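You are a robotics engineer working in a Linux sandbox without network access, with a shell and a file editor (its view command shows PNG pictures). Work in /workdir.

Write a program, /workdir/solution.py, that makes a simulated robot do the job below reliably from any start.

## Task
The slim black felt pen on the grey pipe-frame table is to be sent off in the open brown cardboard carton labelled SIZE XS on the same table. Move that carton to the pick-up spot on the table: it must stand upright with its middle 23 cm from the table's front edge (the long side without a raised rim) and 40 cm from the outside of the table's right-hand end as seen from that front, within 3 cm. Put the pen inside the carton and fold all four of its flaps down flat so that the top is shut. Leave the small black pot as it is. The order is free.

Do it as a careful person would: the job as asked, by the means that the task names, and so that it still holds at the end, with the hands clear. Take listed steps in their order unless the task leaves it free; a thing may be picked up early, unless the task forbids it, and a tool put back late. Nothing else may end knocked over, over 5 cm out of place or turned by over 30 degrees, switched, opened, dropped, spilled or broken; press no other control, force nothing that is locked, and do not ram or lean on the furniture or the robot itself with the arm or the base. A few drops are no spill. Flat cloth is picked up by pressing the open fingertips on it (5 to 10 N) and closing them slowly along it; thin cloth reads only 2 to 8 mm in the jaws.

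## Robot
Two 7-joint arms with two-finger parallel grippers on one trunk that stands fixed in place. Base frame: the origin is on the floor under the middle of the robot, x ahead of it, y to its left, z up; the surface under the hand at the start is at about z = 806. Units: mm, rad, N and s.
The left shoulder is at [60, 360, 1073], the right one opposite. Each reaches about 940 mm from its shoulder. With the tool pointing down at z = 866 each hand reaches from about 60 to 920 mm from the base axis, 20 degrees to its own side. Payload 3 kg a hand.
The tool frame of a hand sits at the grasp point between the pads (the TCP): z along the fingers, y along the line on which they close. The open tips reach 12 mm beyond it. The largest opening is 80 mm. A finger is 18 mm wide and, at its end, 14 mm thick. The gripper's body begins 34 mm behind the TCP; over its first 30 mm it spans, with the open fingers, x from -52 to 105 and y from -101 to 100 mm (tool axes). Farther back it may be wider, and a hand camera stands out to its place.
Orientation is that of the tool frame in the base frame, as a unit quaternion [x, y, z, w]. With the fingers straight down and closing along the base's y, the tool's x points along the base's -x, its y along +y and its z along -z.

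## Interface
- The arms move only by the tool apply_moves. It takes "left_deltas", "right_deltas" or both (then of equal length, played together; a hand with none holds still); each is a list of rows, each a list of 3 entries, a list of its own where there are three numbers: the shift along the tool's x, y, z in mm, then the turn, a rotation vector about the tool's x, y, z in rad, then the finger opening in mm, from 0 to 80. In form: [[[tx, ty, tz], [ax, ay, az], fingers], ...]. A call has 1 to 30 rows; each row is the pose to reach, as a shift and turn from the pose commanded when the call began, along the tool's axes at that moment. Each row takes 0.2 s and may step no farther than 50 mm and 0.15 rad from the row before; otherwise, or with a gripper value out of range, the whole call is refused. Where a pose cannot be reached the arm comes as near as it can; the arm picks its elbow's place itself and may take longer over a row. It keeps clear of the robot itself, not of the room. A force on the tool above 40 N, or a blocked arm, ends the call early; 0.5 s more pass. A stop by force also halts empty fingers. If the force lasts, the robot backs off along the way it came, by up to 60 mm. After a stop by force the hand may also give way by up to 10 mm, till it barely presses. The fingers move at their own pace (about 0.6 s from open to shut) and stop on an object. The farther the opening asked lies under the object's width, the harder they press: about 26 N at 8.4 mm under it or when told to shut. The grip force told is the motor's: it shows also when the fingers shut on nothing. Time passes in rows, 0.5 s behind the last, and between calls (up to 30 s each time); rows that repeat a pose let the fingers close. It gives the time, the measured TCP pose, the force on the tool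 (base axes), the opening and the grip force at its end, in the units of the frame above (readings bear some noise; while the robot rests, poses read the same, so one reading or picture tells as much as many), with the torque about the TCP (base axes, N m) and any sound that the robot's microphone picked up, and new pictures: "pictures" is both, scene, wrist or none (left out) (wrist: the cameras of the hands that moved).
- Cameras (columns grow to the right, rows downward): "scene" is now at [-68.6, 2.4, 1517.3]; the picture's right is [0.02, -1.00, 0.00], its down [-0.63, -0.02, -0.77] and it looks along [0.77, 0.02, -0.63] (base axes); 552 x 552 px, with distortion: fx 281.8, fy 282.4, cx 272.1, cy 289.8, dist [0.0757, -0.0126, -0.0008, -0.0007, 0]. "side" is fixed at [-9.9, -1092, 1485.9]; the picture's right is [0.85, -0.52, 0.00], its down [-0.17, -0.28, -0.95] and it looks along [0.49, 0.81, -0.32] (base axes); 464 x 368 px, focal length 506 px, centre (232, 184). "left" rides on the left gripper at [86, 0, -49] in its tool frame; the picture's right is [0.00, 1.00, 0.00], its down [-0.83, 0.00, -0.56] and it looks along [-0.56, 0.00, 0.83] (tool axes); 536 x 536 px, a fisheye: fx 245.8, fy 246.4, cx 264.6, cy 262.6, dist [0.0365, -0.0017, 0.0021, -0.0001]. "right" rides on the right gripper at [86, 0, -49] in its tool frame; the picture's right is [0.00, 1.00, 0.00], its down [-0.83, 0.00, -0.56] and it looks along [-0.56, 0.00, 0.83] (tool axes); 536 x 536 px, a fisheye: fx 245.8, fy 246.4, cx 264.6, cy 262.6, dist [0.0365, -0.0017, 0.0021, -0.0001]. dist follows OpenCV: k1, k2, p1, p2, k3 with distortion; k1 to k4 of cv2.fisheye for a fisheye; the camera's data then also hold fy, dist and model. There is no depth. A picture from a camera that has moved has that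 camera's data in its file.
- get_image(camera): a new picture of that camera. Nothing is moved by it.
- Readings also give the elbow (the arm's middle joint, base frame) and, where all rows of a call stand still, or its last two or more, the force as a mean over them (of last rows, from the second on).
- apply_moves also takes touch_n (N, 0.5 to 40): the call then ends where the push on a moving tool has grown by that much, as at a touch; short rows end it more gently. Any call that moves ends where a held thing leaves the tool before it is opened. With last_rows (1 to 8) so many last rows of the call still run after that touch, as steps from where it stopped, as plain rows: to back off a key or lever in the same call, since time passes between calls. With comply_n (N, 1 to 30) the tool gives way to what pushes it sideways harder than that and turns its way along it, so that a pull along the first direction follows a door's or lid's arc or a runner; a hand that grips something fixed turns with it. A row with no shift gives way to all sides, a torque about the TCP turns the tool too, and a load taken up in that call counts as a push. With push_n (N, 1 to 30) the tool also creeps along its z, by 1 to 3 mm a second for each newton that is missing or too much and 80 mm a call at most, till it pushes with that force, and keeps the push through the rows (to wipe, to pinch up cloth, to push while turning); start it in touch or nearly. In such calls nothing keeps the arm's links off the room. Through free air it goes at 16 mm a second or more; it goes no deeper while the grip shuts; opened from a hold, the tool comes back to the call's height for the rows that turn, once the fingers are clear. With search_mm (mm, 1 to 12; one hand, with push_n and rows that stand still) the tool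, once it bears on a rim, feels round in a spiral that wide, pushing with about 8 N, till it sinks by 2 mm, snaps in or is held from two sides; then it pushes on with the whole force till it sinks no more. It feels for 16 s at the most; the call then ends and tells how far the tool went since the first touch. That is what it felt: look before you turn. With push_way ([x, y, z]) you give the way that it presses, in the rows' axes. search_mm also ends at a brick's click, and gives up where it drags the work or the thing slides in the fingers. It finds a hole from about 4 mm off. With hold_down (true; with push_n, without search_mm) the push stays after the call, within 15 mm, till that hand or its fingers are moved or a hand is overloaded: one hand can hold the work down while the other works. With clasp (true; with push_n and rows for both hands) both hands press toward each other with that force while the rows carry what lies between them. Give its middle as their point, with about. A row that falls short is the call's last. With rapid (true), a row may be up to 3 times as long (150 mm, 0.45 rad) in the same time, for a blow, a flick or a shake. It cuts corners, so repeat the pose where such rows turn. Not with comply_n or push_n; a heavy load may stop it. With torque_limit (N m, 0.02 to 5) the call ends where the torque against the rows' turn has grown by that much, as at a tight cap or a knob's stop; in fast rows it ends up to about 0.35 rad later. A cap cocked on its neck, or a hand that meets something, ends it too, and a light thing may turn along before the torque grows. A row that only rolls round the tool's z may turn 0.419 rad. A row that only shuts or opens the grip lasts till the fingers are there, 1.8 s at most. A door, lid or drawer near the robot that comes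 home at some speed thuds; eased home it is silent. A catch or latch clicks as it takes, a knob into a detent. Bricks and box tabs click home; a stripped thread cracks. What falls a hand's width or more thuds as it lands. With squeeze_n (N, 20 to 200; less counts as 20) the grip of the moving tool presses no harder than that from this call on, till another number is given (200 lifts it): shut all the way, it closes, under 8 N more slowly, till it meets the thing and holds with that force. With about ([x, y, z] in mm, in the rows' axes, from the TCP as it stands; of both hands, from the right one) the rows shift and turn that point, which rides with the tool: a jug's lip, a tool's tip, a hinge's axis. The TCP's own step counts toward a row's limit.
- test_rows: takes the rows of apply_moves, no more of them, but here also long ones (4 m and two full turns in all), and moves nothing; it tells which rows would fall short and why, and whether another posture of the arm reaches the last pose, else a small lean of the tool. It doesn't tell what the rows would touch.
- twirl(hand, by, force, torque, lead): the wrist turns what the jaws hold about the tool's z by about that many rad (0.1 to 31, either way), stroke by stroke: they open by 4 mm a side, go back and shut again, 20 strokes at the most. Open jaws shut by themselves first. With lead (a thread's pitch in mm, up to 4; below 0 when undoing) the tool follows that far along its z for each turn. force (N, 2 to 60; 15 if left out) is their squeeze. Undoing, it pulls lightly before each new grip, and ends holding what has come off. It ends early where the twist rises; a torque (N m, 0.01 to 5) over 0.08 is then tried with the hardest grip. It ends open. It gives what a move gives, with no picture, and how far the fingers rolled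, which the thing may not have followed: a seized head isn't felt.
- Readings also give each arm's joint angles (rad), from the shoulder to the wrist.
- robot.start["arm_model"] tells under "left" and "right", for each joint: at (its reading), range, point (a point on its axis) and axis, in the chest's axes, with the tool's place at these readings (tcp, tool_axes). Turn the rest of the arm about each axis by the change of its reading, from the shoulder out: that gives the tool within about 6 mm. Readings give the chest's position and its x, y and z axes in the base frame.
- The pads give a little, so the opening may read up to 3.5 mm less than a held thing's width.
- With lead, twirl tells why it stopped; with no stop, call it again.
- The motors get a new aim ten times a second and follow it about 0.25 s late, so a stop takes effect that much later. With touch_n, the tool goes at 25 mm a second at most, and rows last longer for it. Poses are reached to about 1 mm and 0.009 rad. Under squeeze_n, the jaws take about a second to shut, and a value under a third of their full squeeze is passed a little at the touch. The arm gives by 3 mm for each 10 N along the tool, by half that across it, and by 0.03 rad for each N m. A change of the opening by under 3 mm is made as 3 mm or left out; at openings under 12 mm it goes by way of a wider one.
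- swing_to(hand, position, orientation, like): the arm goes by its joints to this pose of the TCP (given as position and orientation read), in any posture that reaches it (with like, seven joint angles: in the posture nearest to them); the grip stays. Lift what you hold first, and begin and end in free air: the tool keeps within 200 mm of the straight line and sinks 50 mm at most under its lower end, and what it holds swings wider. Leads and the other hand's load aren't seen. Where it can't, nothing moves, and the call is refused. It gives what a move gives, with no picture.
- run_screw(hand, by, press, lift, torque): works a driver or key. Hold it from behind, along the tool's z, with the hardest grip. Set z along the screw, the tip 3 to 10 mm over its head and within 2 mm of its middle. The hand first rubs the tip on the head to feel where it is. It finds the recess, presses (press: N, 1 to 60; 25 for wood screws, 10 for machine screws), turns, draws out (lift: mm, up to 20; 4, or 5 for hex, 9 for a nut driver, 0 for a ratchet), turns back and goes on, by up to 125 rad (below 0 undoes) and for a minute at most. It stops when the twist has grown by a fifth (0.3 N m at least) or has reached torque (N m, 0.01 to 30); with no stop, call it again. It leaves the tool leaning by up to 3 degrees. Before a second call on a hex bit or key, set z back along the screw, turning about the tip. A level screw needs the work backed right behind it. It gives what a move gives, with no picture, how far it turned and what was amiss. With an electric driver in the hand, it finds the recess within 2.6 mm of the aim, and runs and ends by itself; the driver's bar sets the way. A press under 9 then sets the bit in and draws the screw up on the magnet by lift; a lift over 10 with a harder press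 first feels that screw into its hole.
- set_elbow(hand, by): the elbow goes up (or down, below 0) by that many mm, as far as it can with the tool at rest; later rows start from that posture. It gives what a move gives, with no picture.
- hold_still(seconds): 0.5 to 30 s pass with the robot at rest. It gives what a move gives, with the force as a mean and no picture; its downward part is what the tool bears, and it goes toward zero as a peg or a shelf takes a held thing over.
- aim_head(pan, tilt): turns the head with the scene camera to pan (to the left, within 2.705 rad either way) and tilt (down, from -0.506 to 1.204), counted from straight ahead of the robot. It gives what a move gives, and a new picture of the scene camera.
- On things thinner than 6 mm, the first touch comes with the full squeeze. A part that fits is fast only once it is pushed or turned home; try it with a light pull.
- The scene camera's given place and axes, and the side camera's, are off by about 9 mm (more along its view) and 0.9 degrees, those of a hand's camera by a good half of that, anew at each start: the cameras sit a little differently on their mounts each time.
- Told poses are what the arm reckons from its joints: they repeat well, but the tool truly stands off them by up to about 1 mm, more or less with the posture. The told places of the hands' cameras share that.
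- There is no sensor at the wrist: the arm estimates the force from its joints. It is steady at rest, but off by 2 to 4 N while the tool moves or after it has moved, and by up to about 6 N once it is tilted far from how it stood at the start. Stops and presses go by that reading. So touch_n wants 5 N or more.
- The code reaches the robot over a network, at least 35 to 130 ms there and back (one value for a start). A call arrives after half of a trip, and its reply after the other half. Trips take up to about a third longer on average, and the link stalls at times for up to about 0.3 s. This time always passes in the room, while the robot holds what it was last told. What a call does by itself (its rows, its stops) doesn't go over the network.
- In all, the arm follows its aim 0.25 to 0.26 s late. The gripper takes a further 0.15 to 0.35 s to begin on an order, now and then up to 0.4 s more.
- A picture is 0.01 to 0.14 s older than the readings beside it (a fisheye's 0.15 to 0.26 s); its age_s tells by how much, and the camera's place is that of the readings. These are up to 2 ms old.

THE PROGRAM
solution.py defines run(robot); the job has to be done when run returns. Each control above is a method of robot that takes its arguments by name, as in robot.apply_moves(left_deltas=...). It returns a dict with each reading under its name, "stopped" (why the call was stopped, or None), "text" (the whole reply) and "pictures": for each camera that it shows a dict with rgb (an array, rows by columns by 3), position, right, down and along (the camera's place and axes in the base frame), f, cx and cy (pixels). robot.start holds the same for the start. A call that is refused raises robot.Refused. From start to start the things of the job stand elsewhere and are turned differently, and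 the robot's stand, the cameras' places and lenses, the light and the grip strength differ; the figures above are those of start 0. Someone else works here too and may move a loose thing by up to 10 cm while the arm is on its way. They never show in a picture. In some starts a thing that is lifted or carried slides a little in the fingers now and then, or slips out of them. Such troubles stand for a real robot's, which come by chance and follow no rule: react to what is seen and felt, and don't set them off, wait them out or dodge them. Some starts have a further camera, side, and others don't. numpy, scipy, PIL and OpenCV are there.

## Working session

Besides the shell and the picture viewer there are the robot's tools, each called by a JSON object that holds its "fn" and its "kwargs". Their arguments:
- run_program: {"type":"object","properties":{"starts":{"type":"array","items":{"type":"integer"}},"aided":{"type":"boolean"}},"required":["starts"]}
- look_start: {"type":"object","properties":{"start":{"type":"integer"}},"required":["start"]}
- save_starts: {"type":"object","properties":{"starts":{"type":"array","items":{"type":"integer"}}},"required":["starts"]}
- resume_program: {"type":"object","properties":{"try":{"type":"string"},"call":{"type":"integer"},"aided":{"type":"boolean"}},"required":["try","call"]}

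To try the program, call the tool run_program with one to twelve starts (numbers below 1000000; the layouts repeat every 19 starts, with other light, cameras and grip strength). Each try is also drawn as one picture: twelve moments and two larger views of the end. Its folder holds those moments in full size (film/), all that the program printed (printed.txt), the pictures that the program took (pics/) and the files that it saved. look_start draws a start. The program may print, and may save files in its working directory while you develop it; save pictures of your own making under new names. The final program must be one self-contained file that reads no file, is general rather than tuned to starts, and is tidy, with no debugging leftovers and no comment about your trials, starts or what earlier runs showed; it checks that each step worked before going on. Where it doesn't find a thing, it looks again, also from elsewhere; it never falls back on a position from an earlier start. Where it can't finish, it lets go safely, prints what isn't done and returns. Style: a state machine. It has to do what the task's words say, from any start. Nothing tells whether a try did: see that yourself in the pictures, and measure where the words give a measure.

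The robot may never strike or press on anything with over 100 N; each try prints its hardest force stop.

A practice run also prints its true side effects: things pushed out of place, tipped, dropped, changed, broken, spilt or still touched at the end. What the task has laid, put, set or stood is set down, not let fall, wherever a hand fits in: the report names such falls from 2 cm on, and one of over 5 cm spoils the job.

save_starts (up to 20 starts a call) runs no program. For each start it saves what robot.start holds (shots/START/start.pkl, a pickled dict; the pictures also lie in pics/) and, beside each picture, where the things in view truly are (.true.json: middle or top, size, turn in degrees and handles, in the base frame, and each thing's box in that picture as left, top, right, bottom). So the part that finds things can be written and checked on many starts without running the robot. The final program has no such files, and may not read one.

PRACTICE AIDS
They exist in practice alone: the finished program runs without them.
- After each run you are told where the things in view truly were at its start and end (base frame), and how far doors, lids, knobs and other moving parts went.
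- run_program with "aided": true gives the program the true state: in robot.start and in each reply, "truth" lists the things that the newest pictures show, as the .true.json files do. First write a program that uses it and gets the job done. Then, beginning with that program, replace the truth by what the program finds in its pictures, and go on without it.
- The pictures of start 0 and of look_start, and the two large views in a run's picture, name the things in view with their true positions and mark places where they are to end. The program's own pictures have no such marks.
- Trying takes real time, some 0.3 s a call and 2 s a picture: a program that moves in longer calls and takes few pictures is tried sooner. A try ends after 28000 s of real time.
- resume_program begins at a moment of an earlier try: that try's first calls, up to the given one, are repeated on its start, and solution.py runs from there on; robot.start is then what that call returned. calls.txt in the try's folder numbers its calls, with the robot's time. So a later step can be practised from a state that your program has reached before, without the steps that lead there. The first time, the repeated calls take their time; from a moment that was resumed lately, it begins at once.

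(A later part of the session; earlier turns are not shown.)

```bash
cd /workdir; cat src/b_see.py
```

```text
# ---------------------------------------------------------------- pictures

class View:
    """A picture with its camera. `mount` corrects the camera's told place (mm) and turn (degrees)."""

    def __init__(self, camera, picture, mounts):
        self.camera, self.picture = camera, picture
        self.unknowns = 6 * CAMERAS.index(camera) + np.arange(6)
        self.mount = mounts[self.unknowns]
        rgb = cv2.GaussianBlur(np.asarray(picture["rgb"], np.float32), (0, 0), 0.7)
        red, green, blue = np.log(rgb + 12.0).transpose(2, 0, 1)
        self.light, self.red = np.log(rgb.mean(2) + 12.0), np.ascontiguousarray(red)
        self.brown = 2.5 * np.log(rgb[..., 0] + 5.0) - 1.5 * np.log(rgb[..., 2] + 5.0)
        self.colours = np.dstack([self.light, 2.0 * (red - green), green - blue])
        self.usable = np.ones(self.light.shape, np.float32)
        if picture.get("model") == "fisheye":
            rows, columns = np.indices(self.light.shape)
            x, y = (columns - picture["cx"]) / picture["f"], (rows - picture["cy"]) / picture["f"]
            fingers = (y > 0.28) & (np.abs(x) > 0.33) & (np.abs(x) < 0.45 + 0.8 * y)
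            self.usable[(np.hypot(x, y) > 1.1) | (y > 0.62) | fingers] = 0
        redness = cv2.GaussianBlur(red - green, (0, 0), 1.2)
        grey = np.percentile(redness[self.usable > 0], 20)
        self.card = np.clip((redness - grey - 0.07) / 0.08, 0, 1).astype(np.float32)

    def frame(self):
        axes = np.array([self.picture[k] for k in ("right", "down", "along")], float).T
        eye = np.asarray(self.picture["position"], float) + axes @ self.mount[:3]
        return eye, axes @ Rotation.from_rotvec(self.mount[3:], degrees=True).as_matrix()

    @property
    def eye(self):
        return self.frame()[0]

    def project(self, points):
        eye, axes = self.frame()
        x, y, z = np.moveaxis((points - eye) @ axes, -1, 0)
        picture = self.picture
        k = list(picture.get("dist", [0.0] * 5))
        if picture.get("model") == "fisheye":
            radius = np.hypot(x, y) + 1e-9
            angle = np.arctan2(radius, z)
            scale = angle * np.polyval(k[3::-1] + [1.0], angle * angle) / radius
            u, v = x * scale, y * scale
        else:
            x, y = x / np.maximum(z, 1.0), y / np.maximum(z, 1.0)
            square = np.minimum(x * x + y * y, 4.0)
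            scale = np.polyval([k[4], k[1], k[0], 1.0], square)
            u = x * scale + 2 * k[2] * x * y + k[3] * (square + 2 * x * x)
            v = y * scale + 2 * k[3] * x * y + k[2] * (square + 2 * y * y)
        return np.stack([picture["f"] * u + picture["cx"], picture.get("fy", picture["f"]) * v + picture["cy"]], -1)

    def project_edges(self, pose, points, directions):
        """The pixels of edge points and the normals there; the normals point to the edge's right."""
        pixels = self.project(to_base(pose, points))
        ahead = unit(self.project(to_base(pose, points + directions)) - pixels)
        return pixels, np.stack([-ahead[..., 1], ahead[..., 0]], -1)

    @staticmethod
    def read(image, pixels):
        """Image values at pixels of any shape; zero outside the picture."""
        flat = pixels.reshape(-1, 2).astype(np.float32)
        block = np.resize(flat, (len(flat) // 1024 + 1, 1024, 2))
        values = cv2.remap(image, block, None, cv2.INTER_LINEAR).reshape(-1, *image.shape[2:])
        return values[:len(flat)].reshape(*pixels.shape[:-1], *image.shape[2:])

    def sees(self, pixels):
        return self.read(self.usable, pixels) > 0.99

    def contrast(self, pixels, normals, reach, of_card):
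        """How well, from 0 to 1, the picture shows an edge of the carton or of the bright table."""
        inner, outer = pixels + reach * normals, pixels - reach * normals
        seen = self.sees(inner) & self.sees(outer)
        if of_card:
            step = np.linalg.norm(self.read(self.colours, inner) - self.read(self.colours, outer), axis=-1)
            fits = np.maximum(self.read(self.card, inner), self.read(self.card, outer))
        else:
            step = self.read(self.light, inner) - self.read(self.light, outer)
            fits = 1 - np.maximum(self.read(self.card, inner + 2 * normals), self.read(self.card, outer - 2 * normals))
        return np.clip((step - 0.04) / 0.3, 0, 1) * fits * seen

    def align(self, pixels, normals, slopes, of_card):
        """Shift an outline as a whole onto the picture's edges. A column of `slopes` is a likely shift."""
        offsets = np.arange(-20, 20.01, 0.5)
        lines = pixels[:, None] + offsets[:, None] * normals[:, None]
        profiles = self.contrast(lines, normals[:, None], 1.5, of_card)
        ways, sizes, _ = np.linalg.svd(slopes, full_matrices=False)
        random, best = np.random.default_rng(0), np.zeros((1, len(sizes)))
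        for spread in (1.3, 0.5, 0.25, 0.12):
            trials = np.concatenate([best] + [start + spread * random.normal(size=(3000 // len(best), len(sizes)))
                                              for start in best])
            shifts = trials * sizes @ ways.T
            meets = profiles[np.arange(len(pixels)), np.searchsorted(offsets[:-1] + 0.25, shifts)].sum(1)
            order = np.argsort(0.5 * (trials ** 2).sum(1) - meets)
            best = trials[order[:10]]
        return pixels + shifts[order[0]][:, None] * normals

    def trace(self, pixels, normals, window, of_card):
        """Look along the normals for the edges; gives their pixels and how clear they are."""
        offsets = np.arange(-window, window + 0.01, 0.5)
        ahead = np.stack([normals[:, 1], -normals[:, 0]], -1)
        line = pixels[:, None] + offsets[:, None] * normals[:, None]
        strip = line[None] + np.array([-2.0, 0.0, 2.0])[:, None, None, None] * ahead[:, None]
        inner, outer = (self.read(self.colours, strip + side * normals[:, None]).mean(0) for side in (1, -1))
        step = np.linalg.norm(inner - outer, axis=-1) if of_card else (inner - outer)[..., 0]
        before, middle, after = step[:, :-2], step[:, 1:-1], step[:, 2:]
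        merit = np.sqrt(np.clip(middle, 0, None)) * np.exp(-0.5 * (offsets[1:-1] / window) ** 2)
        merit *= (middle >= before) & (middle > after)
        best = np.arange(len(pixels)), merit.argmax(1)
        bend = np.minimum(before[best] - 2 * middle[best] + after[best], -1e-6)
        offset = offsets[1:-1][best[1]] + np.clip(0.25 * (before[best] - after[best]) / bend, -0.25, 0.25)
        found = pixels + offset[:, None] * normals
        return found, self.contrast(found, normals, 1.5, of_card) * (merit[best] > 0)


# ---------------------------------------------------------------- the table and the carton

def search_table(views):
    """The best pose on a grid. Each camera may disagree with it by as much as its mount can be off."""
    points, directions = table_outline(50)
    axes = np.arange(220, 560, 10), np.arange(-750, -200, 10), np.arange(-12, 13, 2)
    poses, score = grid(*axes), 0
    for view in views:
        fits = np.concatenate([view.contrast(*view.project_edges(part, points, directions), 2.5, False).sum(1)
                               for part in np.array_split(poses, 8)]).reshape([len(axis) for axis in axes])
        score += 0.3 * fits + maximum_filter(fits, (5, 5, 3) if view.camera == "scene" else (3, 3, 1))
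    return poses[score.argmax()]


def card_share(views, points):
    """The share of carton colour among the sightings of the points (last axis but one)."""
    card = seen = 0
    for view in views:
        pixels = view.project(points)
        sees = view.sees(pixels)
        card, seen = card + (view.read(view.card, pixels) * sees).sum(-1), seen + sees.sum(-1)
    return card / np.maximum(seen, points.shape[-2])


def search_carton(views, table):
    """The best pose among those on the table where the box is filled with carton colour."""
    inside = grid([-105, 0, 105], [-145, 0, 145], [15, 200])
    points, directions = box_outline(40)
    places = to_base(table, grid(np.arange(70, 360, 12), np.arange(140, TABLE_LENGTH - 130, 12), [0]))
    poses = np.concatenate([places * [1, 1, 0] + yaw * UP for yaw in np.arange(-88, 89, 8.0)])
    filled = card_share(views, to_base(poses, inside))
    keep = np.argsort(-filled)[:4000]

    def score(poses):
        edges = sum(view.contrast(*view.project_edges(poses, points, directions), 3.0, True).mean(1) for view in views)
        return edges / len(views) + 0.5 * card_share(views, to_base(poses, inside))

    poses = poses[keep][np.argsort(-score(poses[keep]))[:8]]
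    poses = (poses[:, None] + grid([-6, 0, 6], [-6, 0, 6], [-4, -2, 0, 2, 4])).reshape(-1, 3)
    return poses[score(poses).argmax()]


def search_flap(views, carton, index, felt_shut):
    """The angle that fits a flap best. It takes clear evidence to overrule what is expected of it."""
    flap = FLAPS[index]
    others = replace(carton, angles=np.where(np.arange(4) == index, np.nan, carton.angles))
    angles = np.arange(0.0, 240.0, 2.0)
    points, directions = map(np.array, zip(*(flap_outline(flap, angle, 20) for angle in angles)))
    face = np.array([corner + grid([0.1, 0.5, 0.9], [0.5, 0.85]) @ [u, v] for corner, u, v in map(flap.panel, angles)])
    places = to_base(carton.pose, points)
    own = others.distance(places) > 15
    clear = seen = 0
    for view in views:
        pixels, normals = view.project_edges(carton.pose, points, directions)
        shows = own & view.sees(pixels) & ~others.hides(view.eye, places)
        clear = clear + (view.contrast(pixels, normals, 3.0, True) * shows).sum(1)
        seen = seen + shows.sum(1)
    score = clear / (seen + 10) * card_share(views, to_base(carton.pose, face)) ** 2
    if felt_shut:
        score *= (angles > 20) & (angles < flap.widest_angle) & (score > 0.5)
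    else:
        score *= np.interp(angles, [40, 80], [0.5, 1.0])
    return angles[score.argmax()]


def has_moved(view, carton):
    """Whether the carton's outline fits the picture clearly better at another place nearby."""
    points, directions = carton.outline(25)
    shows = ~carton.hides(view.eye, to_base(carton.pose, points))
    shifts = grid(np.arange(-108, 109, 4), np.arange(-108, 109, 4), [0])
    pixels, normals = view.project_edges(carton.pose + shifts, points[shows], directions[shows])
    score = view.contrast(pixels, normals, 1.5, True).sum(1)
    near = np.linalg.norm(shifts, axis=1) < 13
    return score[~near].max() > 1.05 * score[near].max()


@dataclass
class Fit:
    """The unknowns, how well they are known, and the shares of the table's and the carton's edges that agree."""
    state: np.ndarray
    information: np.ndarray
    shares: np.ndarray


class Sight:
    """Keeps what is known of the cameras' mounts and the table, and finds the carton anew at each look.

    The unknowns of a fit are the three mounts (0:18), the table's pose (18:21), the carton's
    pose (21:24) and its flap angles (24:28). The first 21 are carried from look to look.
    """
    KEPT = 21
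    MOUNT_ERROR = [6, 6, 12, 0.6, 0.6, 0.6] + [3.5, 3.5, 8, 0.35, 0.35, 0.35] * 2
    GUESS_ERROR = np.array(MOUNT_ERROR + [6, 6, 0.7] + [6, 6, 1.5] + [2] * 4)
    DRIFT = np.array([0.7, 0.7, 0.7, 0.05, 0.05, 0.05] * 3 + [1.0, 1.0, 0.1])
    PIXEL_ERROR = 2.0

    def __init__(self):
        self.known = np.zeros(self.KEPT)
        self.doubt = np.diag(np.square(self.MOUNT_ERROR + [100, 100, 10]))
        self.table = None

    def view(self, camera, picture):
        return View(camera, picture, self.known)

    def find(self, views, shut):
        """The carton, or None if it or the table does not show. `shut` names flaps felt to be shut."""
        guess = self.fit_table(views) if self.table is None else self.known
        fits = [self.fit(views, shut, guess, 0.5)]
        while len(fits) < 3 and fits[-1].shares.min() < 0.6:
            fits.append(self.fit(views, shut, fits[-1].state[:self.KEPT], 1.0))
        best = max(fits, key=lambda fit: fit.shares.sum())
        if best.shares[1] < 0.4 or (self.table is None and best.shares[0] < 0.4):
            return None
        self.known, self.table = best.state[:self.KEPT], best.state[18:21]
        self.doubt = np.linalg.inv(best.information)[:self.KEPT, :self.KEPT] + np.diag(self.DRIFT ** 2)
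        for view in views:
            view.mount = self.known[view.unknowns]
        return Carton(best.state[21:24], best.state[24:])

    def fit_table(self, views):
        """A first guess of the mounts and the table, while nothing is known of the carton."""
        self.known[18:] = search_table(views)
        state = np.concatenate([self.known, np.full(7, np.nan)])
        for slack in (1.0, 0.0, 1.0, 0.0):
            state = self.refine(views, state, 3, slack).state
        return state[:self.KEPT]

    def fit(self, views, shut, guess, slack):
        """Search for the carton and its flaps, and fit everything. `slack` scales the guess's likely error."""
        for view in views:
            view.mount = guess[view.unknowns]
        carton = Carton(search_carton(views, guess[18:]))
        carton.angles[[flap.name in shut for flap in FLAPS]] = 0.0
        state = np.concatenate([guess, carton.pose, carton.angles])
        for leeway in (slack, slack / 2):
            state = self.refine(views, state, 3, leeway).state
            state = self.refine(views, state, 3).state
            for index, flap in enumerate(FLAPS):
                state[24 + index] = search_flap(views, Carton(state[21:24], state[24:]), index, flap.name in shut)
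        for window in (4, 3):
            state = self.refine(views, state, window).state
        return self.refine(views, state, 2.5)

    @staticmethod
    def edges(view, state):
        """The pixels, normals and places of the table's and the carton's edge points."""
        view.mount = state[view.unknowns]
        carton = Carton(state[21:24], state[24:])
        models = ((state[18:21], table_outline(25)), (carton.pose, carton.outline(20)))
        return [(*view.project_edges(pose, *outline), to_base(pose, outline[0]))
                for pose, outline in models if np.isfinite(pose).all()]

    def measure(self, view, state, window, slack):
        """For the edge points in view: how they move with the unknowns, their misses, clearness and owner."""
        carton = Carton(state[21:24], state[24:])
        moved = [self.edges(view, state + 0.01 * step) for step in np.eye(len(state))]
        for of_card, (pixels, normals, places) in enumerate(self.edges(view, state)):
            shows = view.sees(pixels) & ~carton.hides(view.eye, places)
            if shows.any():
                slopes = np.array([((other[of_card][0] - pixels) * normals).sum(1) / 0.01 for other in moved]).T
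                slopes, pixels, normals = slopes[shows], pixels[shows], normals[shows]
                guess = view.align(pixels, normals, slopes * self.GUESS_ERROR * slack, of_card) if slack else pixels
                found, clearness = view.trace(guess, normals, window, of_card)
                yield slopes, ((found - pixels) * normals).sum(1), clearness, np.full(len(pixels), of_card)

    def refine(self, views, state, window, slack=0.0):
        """A robust Gauss-Newton step that draws the model's edges onto those of the pictures."""
        prior = np.diag(np.full(len(state), 1 / 30.0 ** 2))
        prior[:self.KEPT, :self.KEPT] = np.linalg.inv(self.doubt)
        prior[24:, 24:] += np.diag(100.0 * (np.abs(state[24:]) < 1))
        pull = prior[:, :self.KEPT] @ (self.known - state[:self.KEPT])
        parts = [part for view in views for part in self.measure(view, state, window, slack)]
        slopes, misses, weights, owners = map(np.concatenate, zip(*parts))
        step = np.zeros(len(state))
        for scale in np.geomspace(window / 2 + 8 * slack, 0.7, 8):
            rest = misses - slopes @ step
            weighted = slopes.T * weights / (1 + (rest / scale) ** 2) / self.PIXEL_ERROR ** 2
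            information = weighted @ slopes + prior
            step = np.linalg.solve(information, weighted @ misses + pull)
        for view in views:
            view.mount = (state + step)[view.unknowns]
        agree = (np.abs(rest) < 1.2) & (weights > 0.2)
        shares = [agree[owners == owner].sum() / max(60, (owners == owner).sum()) for owner in (0, 1)]
        return Fit(state + step, information, np.array(shares))
```

```bash
cd /workdir; cat src/d_hands.py; cat exp/hook.py; cat build.sh; cat t_replay.py; ls runs/020_start62/pics | head -40
```

```text
# ---------------------------------------------------------------- the hands

DOWN = np.diag([-1.0, 1.0, -1.0])
SHOULDER = np.array([60.0, 360.0])
PARK = np.array([480.0, 330.0, 1290.0])
PARK_POSTURE = np.array([0.07, -0.39, 0.0, 1.92, 0.0, 1.62, 0.07])
OVER_FLAPS = 1165.0
OPEN, FINGER_TIP = 80.0, 12.0


@dataclass(frozen=True)
class Pose:
    """A tool pose, with the finger opening wanted on the way there (None: as before)."""
    place: np.ndarray
    axes: np.ndarray
    opening: float = None

    def at_height(self, height):
        return replace(self, place=np.array([self.place[0], self.place[1], height]))

    def raised(self, rise):
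        return self.at_height(self.place[2] + rise)

    def turn_to(self, other):
        return Rotation.from_matrix(self.axes.T @ other.axes).as_rotvec()


def carton_pose(pose, place, axes, opening=None):
    """A tool pose that is given in the frame of a carton standing at `pose`."""
    return Pose(to_base(pose, place), turn("z", pose[2]) @ axes, opening)


class Arms:
    """Moves the hands through waypoints and keeps the latest readings."""

    def __init__(self, robot):
        self.robot, self.reading = robot, robot.start
        self.opening = dict.fromkeys(SIDE, OPEN)

    def pose(self, hand):
        return Pose(np.array(self.reading[hand + "_position"], float),
                    Rotation.from_quat(self.reading[hand + "_orientation"]).as_matrix())

    def holds_pen(self, hand):
        return self.opening[hand] == 0 and PEN_RADIUS < self.reading[hand + "_width"] < 4 * PEN_RADIUS

    def move(self, step=40.0, touch=None, **paths):
        """True if all hands got to the end. With `touch`, they stop at a push of that many newtons."""
        stages = [tuple(self.pose(hand) for hand in paths)] + list(zip(*paths.values()))
        poses = {hand: [] for hand in paths}
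        opening = dict(self.opening)
        for starts, ends in zip(stages, stages[1:]):
            count = max(max(np.linalg.norm(b.place - a.place) / step, np.linalg.norm(a.turn_to(b)) / 0.12)
                        for a, b in zip(starts, ends))
            for hand, a, b in zip(paths, starts, ends):
                if b.opening is not None:
                    opening[hand] = float(b.opening)
                poses[hand] += [Pose(a.place + share * (b.place - a.place),
                                     a.axes @ Rotation.from_rotvec(share * a.turn_to(b)).as_matrix(), opening[hand])
                                for share in np.linspace(0, 1, int(count) + 2)[1:]]
        total = len(next(iter(poses.values())))
        return all(self.send({hand: poses[hand][first:first + 30] for hand in paths}, touch)
                   for first in range(0, total, 30))

    def send(self, poses, touch):
        call = {"touch_n": touch} if touch else {}
        for hand, path in poses.items():
            now = self.pose(hand)
            call[hand + "_deltas"] = [[((pose.place - now.place) @ now.axes).tolist(), now.turn_to(pose).tolist(),
                                       pose.opening] for pose in path]
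            self.opening[hand] = path[-1].opening
        self.reading = self.robot.apply_moves(**call)
        return not self.reading["stopped"] and all(
            np.linalg.norm(self.pose(hand).place - path[-1].place) < 12 for hand, path in poses.items())

    def grip(self, hand, opening, rise=0.0):
        self.move(**{hand: [replace(self.pose(hand).raised(rise), opening=opening)] * 2})

    def feel_down(self, hand, height, touch=6):
        """Lower the hand gently, at most to that height. Gives the height where it touched, or None."""
        self.move(step=1.5, touch=touch, **{hand: [self.pose(hand).at_height(height)]})
        return self.pose(hand).place[2] if self.reading["stopped"] else None

    def withdraw(self, place=PARK):
        """Both hands go straight up over the flaps, and then to a place on their own side."""
        low = {hand: self.pose(hand) for hand in SIDE if self.pose(hand).place[2] < OVER_FLAPS - 10}
        if low:
            self.move(step=30, **{hand: [pose.at_height(OVER_FLAPS)] for hand, pose in low.items()})
        self.move(**{hand: [Pose(place * [1, side, 1], DOWN, None if self.holds_pen(hand) else OPEN)]
                     for hand, side in SIDE.items()})

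    def park(self):
        self.withdraw()
        for hand, side in SIDE.items():
            if np.abs(self.reading[hand + "_joint angles"] - PARK_POSTURE).max() > 0.3:
                self.reading = self.robot.swing_to(hand=hand, position=(PARK * [1, side, 1]).tolist(),
                                                   orientation=[0, 1, 0, 0], like=PARK_POSTURE.tolist())


# ---------------------------------------------------------------- grasping the pen

# The hand leans so that its camera stays clear of the carton's front wall when the pen lies level.
PEN_LEAN = turn("y", 13) @ DOWN
GRASP_HEIGHT = 15.5


def obstacles(table, carton, pot):
    """Points on the upper edges of everything that stands on the table."""
    edges = table_outline(10)[0]
    points = [to_base(table, edges[edges[:, 2] > 0]), to_base(carton.pose, carton.outline(10)[0])]
    if pot is not None:
        ring = np.radians(np.arange(0, 360, 20))
        points.append(pot + np.c_[POT_RADIUS * np.cos(ring), POT_RADIUS * np.sin(ring), 0 * ring + POT_HEIGHT / 2])
    return np.concatenate(points)


def clearance(pose, points):
    """The least gap between the points and a hand that comes straight down to that pose."""
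    rises = np.arange(0.0, 351.0, 50.0)[:, None, None] * UP
    x, y, z = np.moveaxis((points - pose.place - rises) @ pose.axes, -1, 0)
    fingers, body = (-9, 9, pose.opening / 2 + 16, FINGER_TIP), (-52, 35, 101, -34)
    camera, wrist = (35, 105, 28, -40), (-70, 70, 70, -115)
    return min(np.max([back - x, x - front, np.abs(y) - side, z - end], 0).min()
               for back, front, side, end in (fingers, body, camera, wrist))


def plan_grasp(pen, points, axes_now):
    """A pose with the pen between the fingers and the hand clear of the points, or None."""
    yaws = [yaw for yaw in pen.yaw % 180 + np.array([-180, 0]) if abs(yaw) < 150]
    choices = []
    for yaw, along, across in grid(yaws, [0, -15, 15, -28, 28], [0, -12, 12, -24, 24]):
        place = pen.centre + turn("z", yaw) @ [along, across, GRASP_HEIGHT - PEN_RADIUS]
        pose = Pose(place, turn("z", yaw) @ PEN_LEAN, OPEN)
        gap = clearance(pose, points)
        twist = Rotation.from_matrix(axes_now.T @ pose.axes).magnitude()
        if gap > 4:
            choices.append((min(gap, 22) - 0.3 * abs(along) - 0.25 * abs(across) - 2 * twist, pose))
    return max(choices, key=lambda choice: choice[0])[1] if choices else None


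# ---------------------------------------------------------------- moving the carton and its flaps

CLASP_HEIGHT = CARTON_HEIGHT - 18
CLASP_REACH = 755.0


def at_end_wall(hand, pose, spread, height, wall=None):
    """The open fingers at an end wall of the carton: the hand's own, unless `wall` is the other side.

    They lean so as to bear on the wall's top edge with their sides.
    """
    side = SIDE[hand]
    lean = -10 if spread < HALF_LENGTH else 10
    axes = turn("x", lean * side) @ turn("z", -90 * side) @ DOWN
    return carton_pose(pose, [0, (wall or side) * spread, height], axes, OPEN)


@dataclass(frozen=True)
class Fold:
    """How a hand folds a flap: its fingers hook behind the free edge and follow it round the hinge."""
    flap: Flap
    hand: str
    yaw: float
    lean_range: tuple
    opening: float = 0.0
    sideways: float = 0.0

    def hook(self, pose, angle, away=0.0, back=0.0):
        flap = self.flap
        lean = np.clip(angle - 100, *self.lean_range)
        axes = Rotation.from_rotvec(lean * flap.axis, degrees=True).as_matrix() @ turn("z", self.yaw) @ DOWN
        slant = angle - 90 - lean
        finger_angle = angle - max(slant, 0)
        behind = 9 * np.cos(np.radians(min(slant, 0))) + 2 + away
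        tip = (flap.hinge + flap.length * flap.direction(angle) + [0, self.sideways, 0]
               - 22 * flap.direction(finger_angle) + behind * flap.direction(finger_angle + 90))
        if self.opening:
            tip -= (self.opening / 2 + 7) * np.sign(axes[:, 1] @ flap.outward) * axes[:, 1]
        return carton_pose(pose, tip - (FINGER_TIP + back) * axes[:, 2], axes, self.opening)

    def press(self, pose):
        """Where the shut fingers touch the flap when it lies flat."""
        place = self.flap.hinge + 85 * self.flap.direction(0) + (FINGER_TIP + 1) * UP
        return carton_pose(pose, place, turn("z", self.yaw) @ DOWN, 0.0)


FOLDS = (Fold(FLAPS[0], "left", -90, (5, 60)), Fold(FLAPS[1], "right", 90, (5, 60)),
         Fold(FLAPS[2], "right", 90, (-10, -10), OPEN, -110), Fold(FLAPS[3], "right", 0, (0, 25)))




# development log
import pickle as _pk
_log = open("log.txt", "w")
np.set_printoptions(precision=1, suppress=True, linewidth=200)
def _say(*a): print(*a, file=_log, flush=True)
def _wrap(cls, name, after):
    f = getattr(cls, name)
    def g(self, *a, **k):
        r = f(self, *a, **k); after(self, r, *a, **k); return r
    g.__name__ = name; setattr(cls, name, g)
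_wrap(Arms, "send", lambda s, r, p, t: _say("   t=%.1f" % s.reading["clock"], r, (s.reading["stopped"] or "")[:90], *[f"{h} {s.pose(h).place} err {s.pose(h).place - p[h][-1].place} F {s.reading[h + '_force']} w {s.reading[h + '_width']} q {np.array(s.reading[h + '_joint angles'])}" for h in p]))
_wrap(Sight, "fit", lambda s, r, *a: setattr(s, "last", r))
_wrap(Sight, "find", lambda s, r, *a: _say("   look", r, np.round(s.last.shares, 2).tolist(), s.table))
_hm = has_moved
def has_moved(*a):
    r = _hm(*a); _say("   moved", r); return r
_fp = find_pen
def find_pen(*a):
    r = _fp(*a); _say("   pen", r); return r
for _n in "survey look_around choose move_carton fold_flap reach_pen make_room pick_pen carry_pen place_pen give_up rake_pen".split():
    if hasattr(Job, _n): _wrap(Job, _n, lambda s, r, _n=_n: _say(_n, "->", getattr(r, "__name__", r)))
#!/bin/bash
# concatenates the parts; with an argument, appends that development hook
cat src/a_head.py <(printf '\n\n') src/b_see.py src/c_pen.py src/d_hands.py src/e_job.py $1 | cat -s | python3 -c "
import sys,re
s=sys.stdin.read()
s=re.sub(r'\n\n(?=(def |class |@dataclass|# -----------------------------------------------------------))','\n\n\n',s)
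s=re.sub(r'(# -{20,} [^\n]*)\n\n\n(?=def |class |@)',r'\1\n\n',s)
s=re.sub(r'(\n    [^\n]*\n)\n(?=[A-Z_]+ = )',r'\1\n\n',s)
sys.stdout.write(s)" > solution.py
python3 -c "import ast;ast.parse(open('solution.py').read())" && wc -l solution.py
exec(open('t_see.py').read().split("if __name__")[0])
import json
def pic(f):
    d=json.load(open(f[:-4]+'.json')); d['rgb']=np.array(Image.open(f).convert('RGB')); return d
def triples(run):
    fs=sorted(glob.glob(run+'/pics/*.png')); out=[]
    for a,b,c in zip(fs,fs[1:],fs[2:]):
        n=[int(os.path.basename(x)[:3]) for x in (a,b,c)]
        if a.endswith('scene.png') and b.endswith('left.png') and c.endswith('right.png') and n[1]==n[0]+1 and n[2]==n[0]+2:
            out.append(dict(zip(CAMERAS,(a,b,c))))
    return out
def startno(run): return int(run.rstrip('/').split('start')[1])
if __name__=='__main__':
    for run in sys.argv[1:]:
        s=startno(run); S=Sight(); g=np.array(cam.GOAL[s%19])
        tr=triples(run)[0]
        views=[S.view(k,pic(tr[k])) for k in CAMERAS]
        t0=time.time(); first=search_table(views); c=S.find(views,())
        print(run,'true',g-[230,400],'search',first,'fit',S.table,np.round(S.shares,2),'mounts',S.known[:18],'%.1f'%(time.time()-t0))
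        if c: draw(views,S,c,f'v/rep{s}.png',1.2)
000_left.json
000_left.png
000_right.json
000_right.png
000_scene.json
000_scene.png
000_side.json
000_side.png
003_scene.json
003_scene.png
004_left.json
004_left.png
005_right.json
005_right.png
008_scene.json
008_scene.png
009_left.json
009_left.png
010_right.json
010_right.png
013_scene.json
013_scene.png
015_scene.json
015_scene.png
021_scene.json
021_scene.png
022_left.json
022_left.png
023_right.json
023_right.png
027_left.json
027_left.png
031_scene.json
031_scene.png
032_left.json
032_left.png
033_right.json
033_right.png
037_left.json
037_left.png
```

```bash
cd /workdir; cat sheet.py; python3 -c "
from PIL import Image
a=[Image.open('runs/020_start62/pics/'+f).convert('RGB').resize((700,700)) for f in ('022_left.png','027_left.png')]
s=Image.new('RGB',(1400,700)); [s.paste(x,(700*i,0)) for i,x in enumerate(a)]; s.save('v/s62.png')"; cat runs/020_start63/log.txt | cut -c1-260 | sed -n 1,140p
```

```text
import sys,numpy as np
from PIL import Image
# sheet.py out cols scale files...
cols,z=int(sys.argv[2]),float(sys.argv[3]); ims=[Image.open(f).convert('RGB') for f in sys.argv[4:]]
w=int(max(i.width for i in ims)*z);h=int(max(i.height for i in ims)*z)
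o=Image.new('RGB',(w*cols,h*((len(ims)+cols-1)//cols)))
for k,i in enumerate(ims): o.paste(i.resize((int(i.width*z),int(i.height*z))),(k%cols*w,k//cols*h))
o.save(sys.argv[1])
   t=2.4 True  left [ 480.6  328.9 1289.7] err [ 0.6 -1.1 -0.3] F [1.1, -0.2, -0.8] w 79.9 q [ 0.2 -0.4 -0.1  1.9 -0.   1.6  0.1] right [ 480.1 -330.2 1289.7] err [ 0.1 -0.2 -0.3] F [0.0, -0.8, 1.1] w 79.9 q [ 0.  -0.4  0.   1.9  0.   1.6  0.1]
   look Carton(pose=array([ 561.5, -168.9,   -0.4]), angles=array([197.4, 196.8, 115.5, 115.3])) [0.63, 0.71] [ 401.8 -451.2   -0.2]
survey -> choose
choose -> move_carton
   t=11.4 True  left [ 561.5  -32.  1165.1] err [-0.9  1.9  0.1] F [0.1, -0.3, -0.8] w 79.9 q [ 0.5  0.2  0.1  1.6  0.1  1.2 -1. ] right [ 560.4 -303.2 1165.1] err [-0.2  0.7  0.1] F [0.0, -1.3, 0.3] w 79.9 q [ 0.3 -0.2 -0.2  2.   0.1  1.3 -1.5]
   look Carton(pose=array([ 560.6, -168.7,   -0.2]), angles=array([197.5, 198.3, 117.1, 113.2])) [0.59, 0.69] [ 399.1 -450.9   -0.3]
   t=21.6 True  left [ 560.8  -48.9 1067.3] err [-0.2 -0.2  0.3] F [-0.7, -0.1, -0.7] w 79.9 q [ 0.5  0.2  0.2  1.8  0.1  1.  -1. ] right [ 560.5 -289.  1066.4] err [ 0.3 -0.3 -0.6] F [0.4, -0.8, 1.6] w 79.9 q [ 0.3 -0.1 -0.2  2.2  0.2  1.  -1.6]
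   moved False
   t=25.2 True  left [ 561.1  -48.6 1003.9] err [ 0.1  0.1 -0.1] F [-0.4, 0.6, -0.3] w 79.9 q [ 0.5  0.3  0.2  1.9  0.1  0.9 -1. ] right [ 559.9 -289.6 1004.1] err [-0.3 -0.9  0.1] F [0.2, -0.6, 1.4] w 79.9 q [ 0.3 -0.1 -0.2  2.3  0.2  0.9 -1.6]
   moved False
   t=32.8 True  left [ 634.    66.8 1004.8] err [ 0.  -1.   0.8] F [-0.2, -0.3, -0.3] w 79.9 q [ 0.4  0.3  0.1  1.8  0.2  0.9 -1.2] right [ 633.9 -172.1 1004. ] err [0.9 0.1 0. ] F [0.9, -2.8, -0.1] w 79.9 q [ 0.4  0.2 -0.1  2.   0.2  0.9 -1.4]
   t=34.6 True  left [ 633.6   84.1 1164.5] err [-0.4  1.3 -0.5] F [0.6, -0.6, -1.2] w 79.9 q [ 0.4  0.2  0.1  1.6  0.2  1.3 -1.2] right [ 633.5 -187.4 1164.5] err [ 0.6 -0.2 -0.5] F [0.7, -1.7, -0.2] w 79.9 q [ 0.3  0.1 -0.1  1.7  0.2  1.3 -1.4]
move_carton -> survey
   t=38.7 True  left [ 479.8  329.5 1288.6] err [-0.2 -0.5 -1.4] F [0.6, 0.0, -1.5] w 79.9 q [ 0.1 -0.4 -0.   1.9 -0.   1.6  0.1] right [ 480.7 -328.9 1290.1] err [0.7 1.1 0.1] F [0.6, -1.3, 0.0] w 79.9 q [ 0.2 -0.4 -0.1  1.9 -0.   1.6  0.1]
   look Carton(pose=array([631.1, -52.9,  -0.8]), angles=array([197.9, 197.4, 114.8, 111.1])) [0.61, 0.76] [ 398.8 -450.8   -0.2]
survey -> choose
   pen Pen(centre=array([571.1, 517.2, 812.5]), yaw=np.float64(-170.478101553886))
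choose -> reach_pen
   t=43.0 True  left [ 571.5  517.3 1167.1] err [0.4 0.1 2.1] F [0.1, -1.1, 0.3] w 79.9 q [-0.   0.1 -0.2  1.7 -0.   1.6 -0.1]
   t=45.4 True  left [570.3 517.8 950.7] err [-0.8  0.6 -0.8] F [0.9, -1.3, 0.2] w 79.9 q [-0.1  0.2 -0.2  2.1  0.   1.1 -0.1]
   pen Pen(centre=array([571.3, 519.4, 812.5]), yaw=np.float64(-170.3485665132514))
   t=50.6 True  left [570.7 519.9 866.8] err [-0.6  0.5  0.3] F [0.4, -1.4, -0.1] w 79.9 q [-0.1  0.4 -0.2  2.1  0.1  0.9 -0.2]
   pen Pen(centre=array([614.6, 488.2, 812.5]), yaw=np.float64(-166.75702926641276))
reach_pen -> survey
   t=53.9 True  left [ 570.4  519.5 1165.6] err [-0.3 -0.4  0.6] F [0.4, -0.2, -1.2] w 79.9 q [-0.1  0.1 -0.2  1.7 -0.   1.6 -0.1]
   t=56.0 True  left [ 478.7  330.3 1289.8] err [-1.3  0.3 -0.2] F [0.7, -0.1, -1.0] w 79.9 q [ 0.1 -0.4 -0.   1.9 -0.   1.6  0.1] right [ 479.3 -330.9 1289.7] err [-0.7 -0.9 -0.3] F [0.7, -1.3, 0.1] w 79.9 q [ 0.2 -0.4 -0.1  1.9 -0.   1.6  0.1]
   look Carton(pose=array([631. , -53. ,  -0.8]), angles=array([197.9, 197.2, 114.7, 110.7])) [0.6, 0.77] [ 398.6 -451.    -0.2]
survey -> choose
   pen Pen(centre=array([618. , 486.4, 812.5]), yaw=np.float64(-165.93289771121314))
choose -> reach_pen
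   t=63.8 True  left [ 619.4  485.1 1164.7] err [ 1.4 -1.3 -0.3] F [-0.1, -1.2, 0.5] w 79.9 q [-0.   0.2 -0.2  1.5  0.   1.6 -0. ]
   t=67.0 True  left [617.2 486.2 950.9] err [-0.8 -0.2 -0.6] F [0.2, -0.5, -0.6] w 79.9 q [-0.   0.3 -0.2  1.9  0.1  1.1 -0. ]
   pen Pen(centre=array([617.5, 489.1, 812.5]), yaw=np.float64(-165.79741476014942))
   t=71.5 True  left [616.9 490.2 866.6] err [-0.6  1.1  0.1] F [0.7, -0.1, -0.2] w 79.9 q [-0.   0.5 -0.2  1.9  0.1  1.  -0.1]
   pen Pen(centre=array([618.8, 490. , 812.5]), yaw=np.float64(-166.02347626721408))
reach_pen -> pick_pen
   t=75.0 True  left [618.7 489.4 821.9] err [-0.1 -0.6  0.4] F [0.2, -0.1, -0.3] w 79.9 q [-0.1  0.6 -0.2  1.9  0.1  0.9 -0.1]
   t=76.8 True  left [618.5 489.4 821.8] err [-0.2  0.  -0.1] F [0.1, -0.1, -0.1] w 12.2 q [-0.1  0.6 -0.2  1.9  0.1  0.9 -0.1]
pick_pen -> carry_pen
   t=82.3 False stopped in row 25 (left hand): the held thing left the tool; the commanded pose is now the left [ 648.8  346.6 1074.4] err [ 0.4 -0.2 -2.6] F [0.5, -0.6, -0.4] w 0.0 q [ 0.1  0.3 -0.1  1.7  0.   1.4 -0. ]
carry_pen -> survey
   t=83.8 True  left [ 648.7  346.9 1164.8] err [-0.1  0.3 -0.2] F [0.2, 0.2, -0.3] w 0.0 q [ 0.1  0.2 -0.1  1.5  0.   1.7  0. ]
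   t=86.3 True  left [ 481.4  328.9 1290. ] err [ 1.4 -1.1  0. ] F [-1.5, -0.7, 0.0] w 79.6 q [ 0.1 -0.4 -0.   1.9 -0.   1.6  0.1] right [ 479.8 -330.2 1290.2] err [-0.2 -0.2  0.2] F [0.3, -1.5, 1.3] w 79.9 q [ 0.2 -0.4 -0.1  1.9 -0.   1.6  0.1]
   look Carton(pose=array([631.5, -53.1,  -0.8]), angles=array([198.2, 197.2, 114.5, 110.5])) [0.6, 0.77] [ 398.7 -451.1   -0.2]
survey -> choose
   pen Pen(centre=array([646.3, 347.6, 812.5]), yaw=np.float64(179.39675227028846))
choose -> reach_pen
   t=90.8 True  left [ 645.   348.4 1164.4] err [-1.3  0.8 -0.6] F [0.6, -0.6, -1.2] w 79.6 q [ 0.1  0.2 -0.1  1.5  0.   1.7 -0. ]
   t=93.2 True  left [645.8 348.1 951.7] err [-0.5  0.5  0.2] F [0.2, -1.2, -0.6] w 79.6 q [ 0.1  0.4 -0.1  1.9  0.   1.2 -0. ]
   pen Pen(centre=array([647.8, 349.9, 812.5]), yaw=np.float64(179.40839624950695))
   t=97.7 True  left [647.4 350.4 867.1] err [-0.4  0.5  0.6] F [0.6, 0.4, -1.2] w 79.6 q [ 0.1  0.5 -0.1  1.9  0.   1.  -0. ]
   pen Pen(centre=array([648. , 351.1, 812.5]), yaw=np.float64(179.21121377459662))
reach_pen -> pick_pen
   t=101.2 True  left [648.5 350.9 821.6] err [ 0.5 -0.2  0.1] F [0.0, -0.7, 0.0] w 79.6 q [ 0.1  0.6 -0.1  1.9  0.   0.9 -0. ]
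   t=103.0 True  left [648.5 350.9 821.3] err [ 0.   0.  -0.3] F [0.0, -0.7, 0.0] w 12.6 q [ 0.1  0.6 -0.1  1.9  0.   0.9 -0. ]
pick_pen -> carry_pen
   t=106.8 True  left [ 647.7  346.8 1077.2] err [-1.4  0.1  0.2] F [0.9, -0.3, -0.9] w 12.6 q [ 0.1  0.3 -0.1  1.7  0.   1.4 -0. ]
   moved False
carry_pen -> place_pen
   t=108.1 False stopped in row 4 (left hand): the held thing left the tool; the commanded pose is now the  left [ 647.1  283.  1077.1] err [  3.1 298.3  -0.1] F [0.8, -0.4, -0.9] w 0.0 q [ 0.1  0.3 -0.   1.7  0.   1.4  0.1]
place_pen -> survey
   t=109.3 True  left [ 647.   282.9 1165. ] err [-0.1 -0.1  0. ] F [0.2, -0.3, -0.5] w 0.0 q [ 0.1  0.3 -0.   1.5  0.   1.7  0.1]
   t=111.9 True  left [ 481.8  328.4 1289.8] err [ 1.8 -1.6 -0.2] F [0.9, -0.1, -0.5] w 79.9 q [ 0.1 -0.4 -0.   1.9 -0.   1.6  0.1] right [ 479.7 -330.3 1289.8] err [-0.3 -0.3 -0.2] F [0.6, -1.1, 0.3] w 79.9 q [ 0.2 -0.4 -0.1  1.9 -0.   1.6  0.1]
   look Carton(pose=array([631.2, -53.1,  -0.9]), angles=array([198.1, 197. , 115.1, 110.2])) [0.58, 0.77] [ 398.7 -451.2   -0.2]
survey -> choose
   pen Pen(centre=array([644.5, 302.6, 812.5]), yaw=np.float64(173.00931644469992))
choose -> reach_pen
reach_pen -> make_room
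   t=122.0 True  left [636.8 262.3 978.4] err [0.9 0.5 1.8] F [-0.3, -0.3, 1.7] w 0.0 q [ 0.4  0.4 -0.5  2.   1.3  1.4 -2.4]
   moved False
   t=128.4 True  left [ 633.3  125.8 1129. ] err [-0.6  0.5  1.4] F [0.8, -0.2, 1.7] w 0.0 q [ 0.8  0.2 -0.5  1.7  0.2  1.2 -1.3]
make_room -> survey
   t=129.5 True  left [ 633.4  125.6 1163.5] err [ 0.1 -0.2 -1.5] F [0.3, -0.4, -1.7] w 0.0 q [ 0.8  0.2 -0.5  1.6  0.2  1.3 -1.3]
   t=132.9 True  left [ 481.4  330.7 1290.5] err [1.4 0.7 0.5] F [0.4, -0.7, -0.8] w 79.6 q [ 0.6 -0.4 -0.4  1.9 -0.2  1.6  0.2] right [ 480.9 -330.2 1289.9] err [ 0.9 -0.2 -0.1] F [0.4, -1.8, 0.8] w 79.9 q [ 0.2 -0.4 -0.1  1.9 -0.   1.6  0.1]
   look Carton(pose=array([631.4, -55.1,  -0.7]), angles=array([ 95.8, 197. , 114.6, 110.5])) [0.62, 0.74] [ 398.9 -451.    -0.2]
survey -> choose
   pen Pen(centre=array([645.3, 302.9, 812.5]), yaw=np.float64(172.88938347391766))
choose -> reach_pen
   t=138.9 True  left [ 645.2  304.4 1165. ] err [-0.1  1.5  0. ] F [0.3, -1.0, -0.6] w 79.6 q [ 0.1  0.3  0.   1.5 -0.   1.7 -0. ]
   t=141.3 True  left [646.2 301.5 950.6] err [ 0.9 -1.4 -0.9] F [-0.1, -0.3, -0.5] w 79.6 q [ 0.1  0.4  0.   1.8 -0.   1.2 -0. ]
   pen Pen(centre=array([648.2, 304.7, 812.5]), yaw=np.float64(172.79754934169884))
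   t=145.9 True  left [648.3 305.3 867.3] err [0.1 0.6 0.8] F [0.3, -0.1, -0.4] w 79.6 q [ 0.1  0.5  0.   1.9 -0.   1.  -0. ]
   pen Pen(centre=array([649.2, 305.5, 812.5]), yaw=np.float64(172.82402140943756))
reach_pen -> pick_pen
   t=149.6 True  left [649.5 305.2 821.4] err [ 0.3 -0.3 -0.1] F [0.4, -0.1, -0.5] w 79.6 q [ 0.1  0.6  0.   1.9 -0.   0.9 -0. ]
   t=151.6 True  left [649.5 305.3 821.4] err [0.  0.1 0. ] F [0.7, 0.2, -0.5] w 12.6 q [ 0.1  0.6  0.   1.9 -0.   0.9 -0. ]
pick_pen -> carry_pen
   t=156.9 True  left [ 649.2  344.9 1194. ] err [1.2 0.2 0.6] F [0.0, -0.5, -0.3] w 12.2 q [ 0.   0.3 -0.   1.4  0.   1.7  0. ]
   moved False
carry_pen -> place_pen
   t=161.3 False  left [ 642.8    8.6 1191.9] err [-1.1 25.9 -2.1] F [-0.2, -1.1, -0.2] w 12.2 q [0.5 0.8 0.1 0.5 0.  2.  0.6]
place_pen -> survey
   t=164.2 True  left [ 479.   329.2 1288.8] err [-1.  -0.8 -1.2] F [-0.3, -0.6, -1.1] w 12.2 q [ 0.1 -0.4 -0.   1.9 -0.   1.6  0.1] right [ 480.3 -329.9 1289.7] err [ 0.3  0.1 -0.3] F [-0.3, -1.6, 0.5] w 79.9 q [ 0.2 -0.4 -0.1  1.9 -0.   1.6  0.1]
   look Carton(pose=array([631.1, -55.4,  -0.7]), angles=array([ 95.8, 197. , 115. , 110.7])) [0.61, 0.74] [ 399.  -451.1   -0.2]
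survey -> choose
choose -> carry_pen
   t=170.2 True  left [ 647.8  343.7 1194.5] err [-0.1 -0.7  1.1] F [1.3, -0.7, -0.3] w 12.2 q [ 0.1  0.3 -0.1  1.4  0.   1.7 -0. ]
   moved False
carry_pen -> place_pen
   t=174.8 False  left [ 644.    12.3 1193.9] err [ 0.4 29.8 -0.6] F [0.2, -0.4, -0.6] w 12.2 q [0.5 0.8 0.1 0.5 0.  2.  0.5]
place_pen -> survey
   t=177.8 True  left [ 478.1  329.3 1289.1] err [-1.9 -0.7 -0.9] F [0.1, -1.3, -1.5] w 12.2 q [ 0.2 -0.4 -0.1  1.9 -0.   1.6  0.1] right [ 479.4 -330.2 1289.5] err [-0.6 -0.2 -0.5] F [-0.1, 0.6, 0.4] w 79.9 q [ 0.2 -0.4 -0.1  1.9 -0.   1.6  0.1]
   look Carton(pose=array([630.8, -55.6,  -0.6]), angles=array([ 95.7, 196.8, 114.7, 110.6])) [0.61, 0.74] [ 399.  -451.3   -0.2]
survey -> choose
choose -> carry_pen
   t=183.8 True  left [ 648.   344.3 1195. ] err [0.7 0.  1.6] F [1.4, -0.3, -1.6] w 12.2 q [ 0.1  0.3 -0.1  1.4  0.   1.7 -0. ]
   moved False
carry_pen -> place_pen
   t=188.4 False  left [ 643.4   10.8 1195.4] err [ 0.2 28.5  0.4] F [0.4, -1.1, -1.1] w 12.2 q [0.5 0.8 0.  0.5 0.1 2.1 0.5]
place_pen -> survey
   t=191.4 True  left [ 480.3  330.3 1289.5] err [ 0.3  0.3 -0.5] F [0.0, -0.9, -1.1] w 12.2 q [ 0.2 -0.4 -0.1  1.9 -0.   1.6  0.1] right [ 480.6 -330.7 1289.9] err [ 0.6 -0.7 -0.1] F [1.4, 0.0, 0.3] w 79.9 q [ 0.2 -0.4 -0.1  1.9 -0.   1.6  0.1]
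   look Carton(pose=array([631.1, -55.4,  -0.6]), angles=array([ 95.8, 196.9, 114.8, 110.3])) [0.61, 0.73] [ 398.9 -451.1   -0.2]
survey -> choose
choose -> carry_pen
   t=197.4 True  left [ 648.   345.7 1195.1] err [0.4 1.2 1.7] F [0.7, -0.2, -0.1] w 12.2 q [ 0.1  0.3 -0.1  1.4  0.   1.7 -0. ]
   moved False
carry_pen -> place_pen
   t=202.1 False  left [ 642.4   11.3 1192.8] err [-1.1 28.8 -2.3] F [0.4, -0.6, -0.7] w 12.2 q [0.5 0.8 0.  0.5 0.1 2.1 0.5]
place_pen -> survey
   t=205.0 True  left [ 478.5  329.6 1289.3] err [-1.5 -0.4 -0.7] F [-0.1, -0.4, -0.8] w 12.2 q [ 0.2 -0.4 -0.1  1.9 -0.   1.6  0.1] right [ 480.8 -329.5 1289.8] err [ 0.8  0.5 -0.2] F [0.9, -0.3, -0.1] w 79.9 q [ 0.2 -0.4 -0.1  1.9 -0.   1.6  0.1]
   look Carton(pose=array([631.6, -55.3,  -0.6]), angles=array([ 95.9, 196.7, 114.6, 110.5])) [0.61, 0.71] [ 399.2 -451.3   -0.2]
survey -> choose
choose -> carry_pen
   t=210.9 True  left [ 648.3  345.  1194.2] err [0.5 0.5 0.8] F [-0.2, -0.2, -0.8] w 12.2 q [ 0.2  0.3 -0.2  1.4  0.   1.7 -0. ]
   moved False
carry_pen -> place_pen
   t=215.5 False  left [ 644.    12.  1192.5] err [ 0.  29.5 -1.7] F [0.1, 0.1, -1.3] w 12.2 q [0.5 0.8 0.  0.5 0.1 2.1 0.5]
place_pen -> survey
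   t=218.5 True  left [ 478.2  329.1 1290.6] err [-1.8 -0.9  0.6] F [0.0, -0.1, -0.4] w 12.2 q [ 0.2 -0.4 -0.1  1.9 -0.   1.6  0.1] right [ 480.1 -330.1 1289.7] err [ 0.1 -0.1 -0.3] F [0.6, 0.5, 0.4] w 79.9 q [ 0.2 -0.4 -0.1  1.9 -0.   1.6  0.1]
   look Carton(pose=array([630.6, -55. ,  -0.7]), angles=array([ 95.7, 196.8, 115.1, 110.4])) [0.6, 0.76] [ 399.1 -451.    -0.2]
survey -> choose
choose -> carry_pen
   t=224.4 True  left [ 647.3  344.3 1193.3] err [-0.1 -0.5 -0.1] F [-0.8, -0.6, -0.2] w 12.2 q [ 0.2  0.3 -0.2  1.4  0.   1.7 -0. ]
   moved False
carry_pen -> place_pen
   t=228.9 False  left [ 641.7    6.6 1192.9] err [-1.4 23.8 -0.4] F [0.4, -0.7, -0.4] w 12.2 q [0.5 0.8 0.  0.5 0.1 2.  0.5]
place_pen -> survey
   t=232.1 True  left [ 480.6  331.7 1290. ] err [0.6 1.7 0. ] F [0.2, -0.2, -0.2] w 12.2 q [ 0.3 -0.4 -0.1  1.9 -0.1  1.6  0.1] right [ 480.1 -330.2 1290.1] err [ 0.1 -0.2  0.1] F [1.0, -0.3, 1.3] w 79.9 q [ 0.2 -0.4 -0.1  1.9 -0.   1.6  0.1]
   look Carton(pose=array([630.9, -55.2,  -0.6]), angles=array([ 95.8, 197. , 114.6, 110.6])) [0.6, 0.73] [ 399.  -451.    -0.2]
survey -> choose
```

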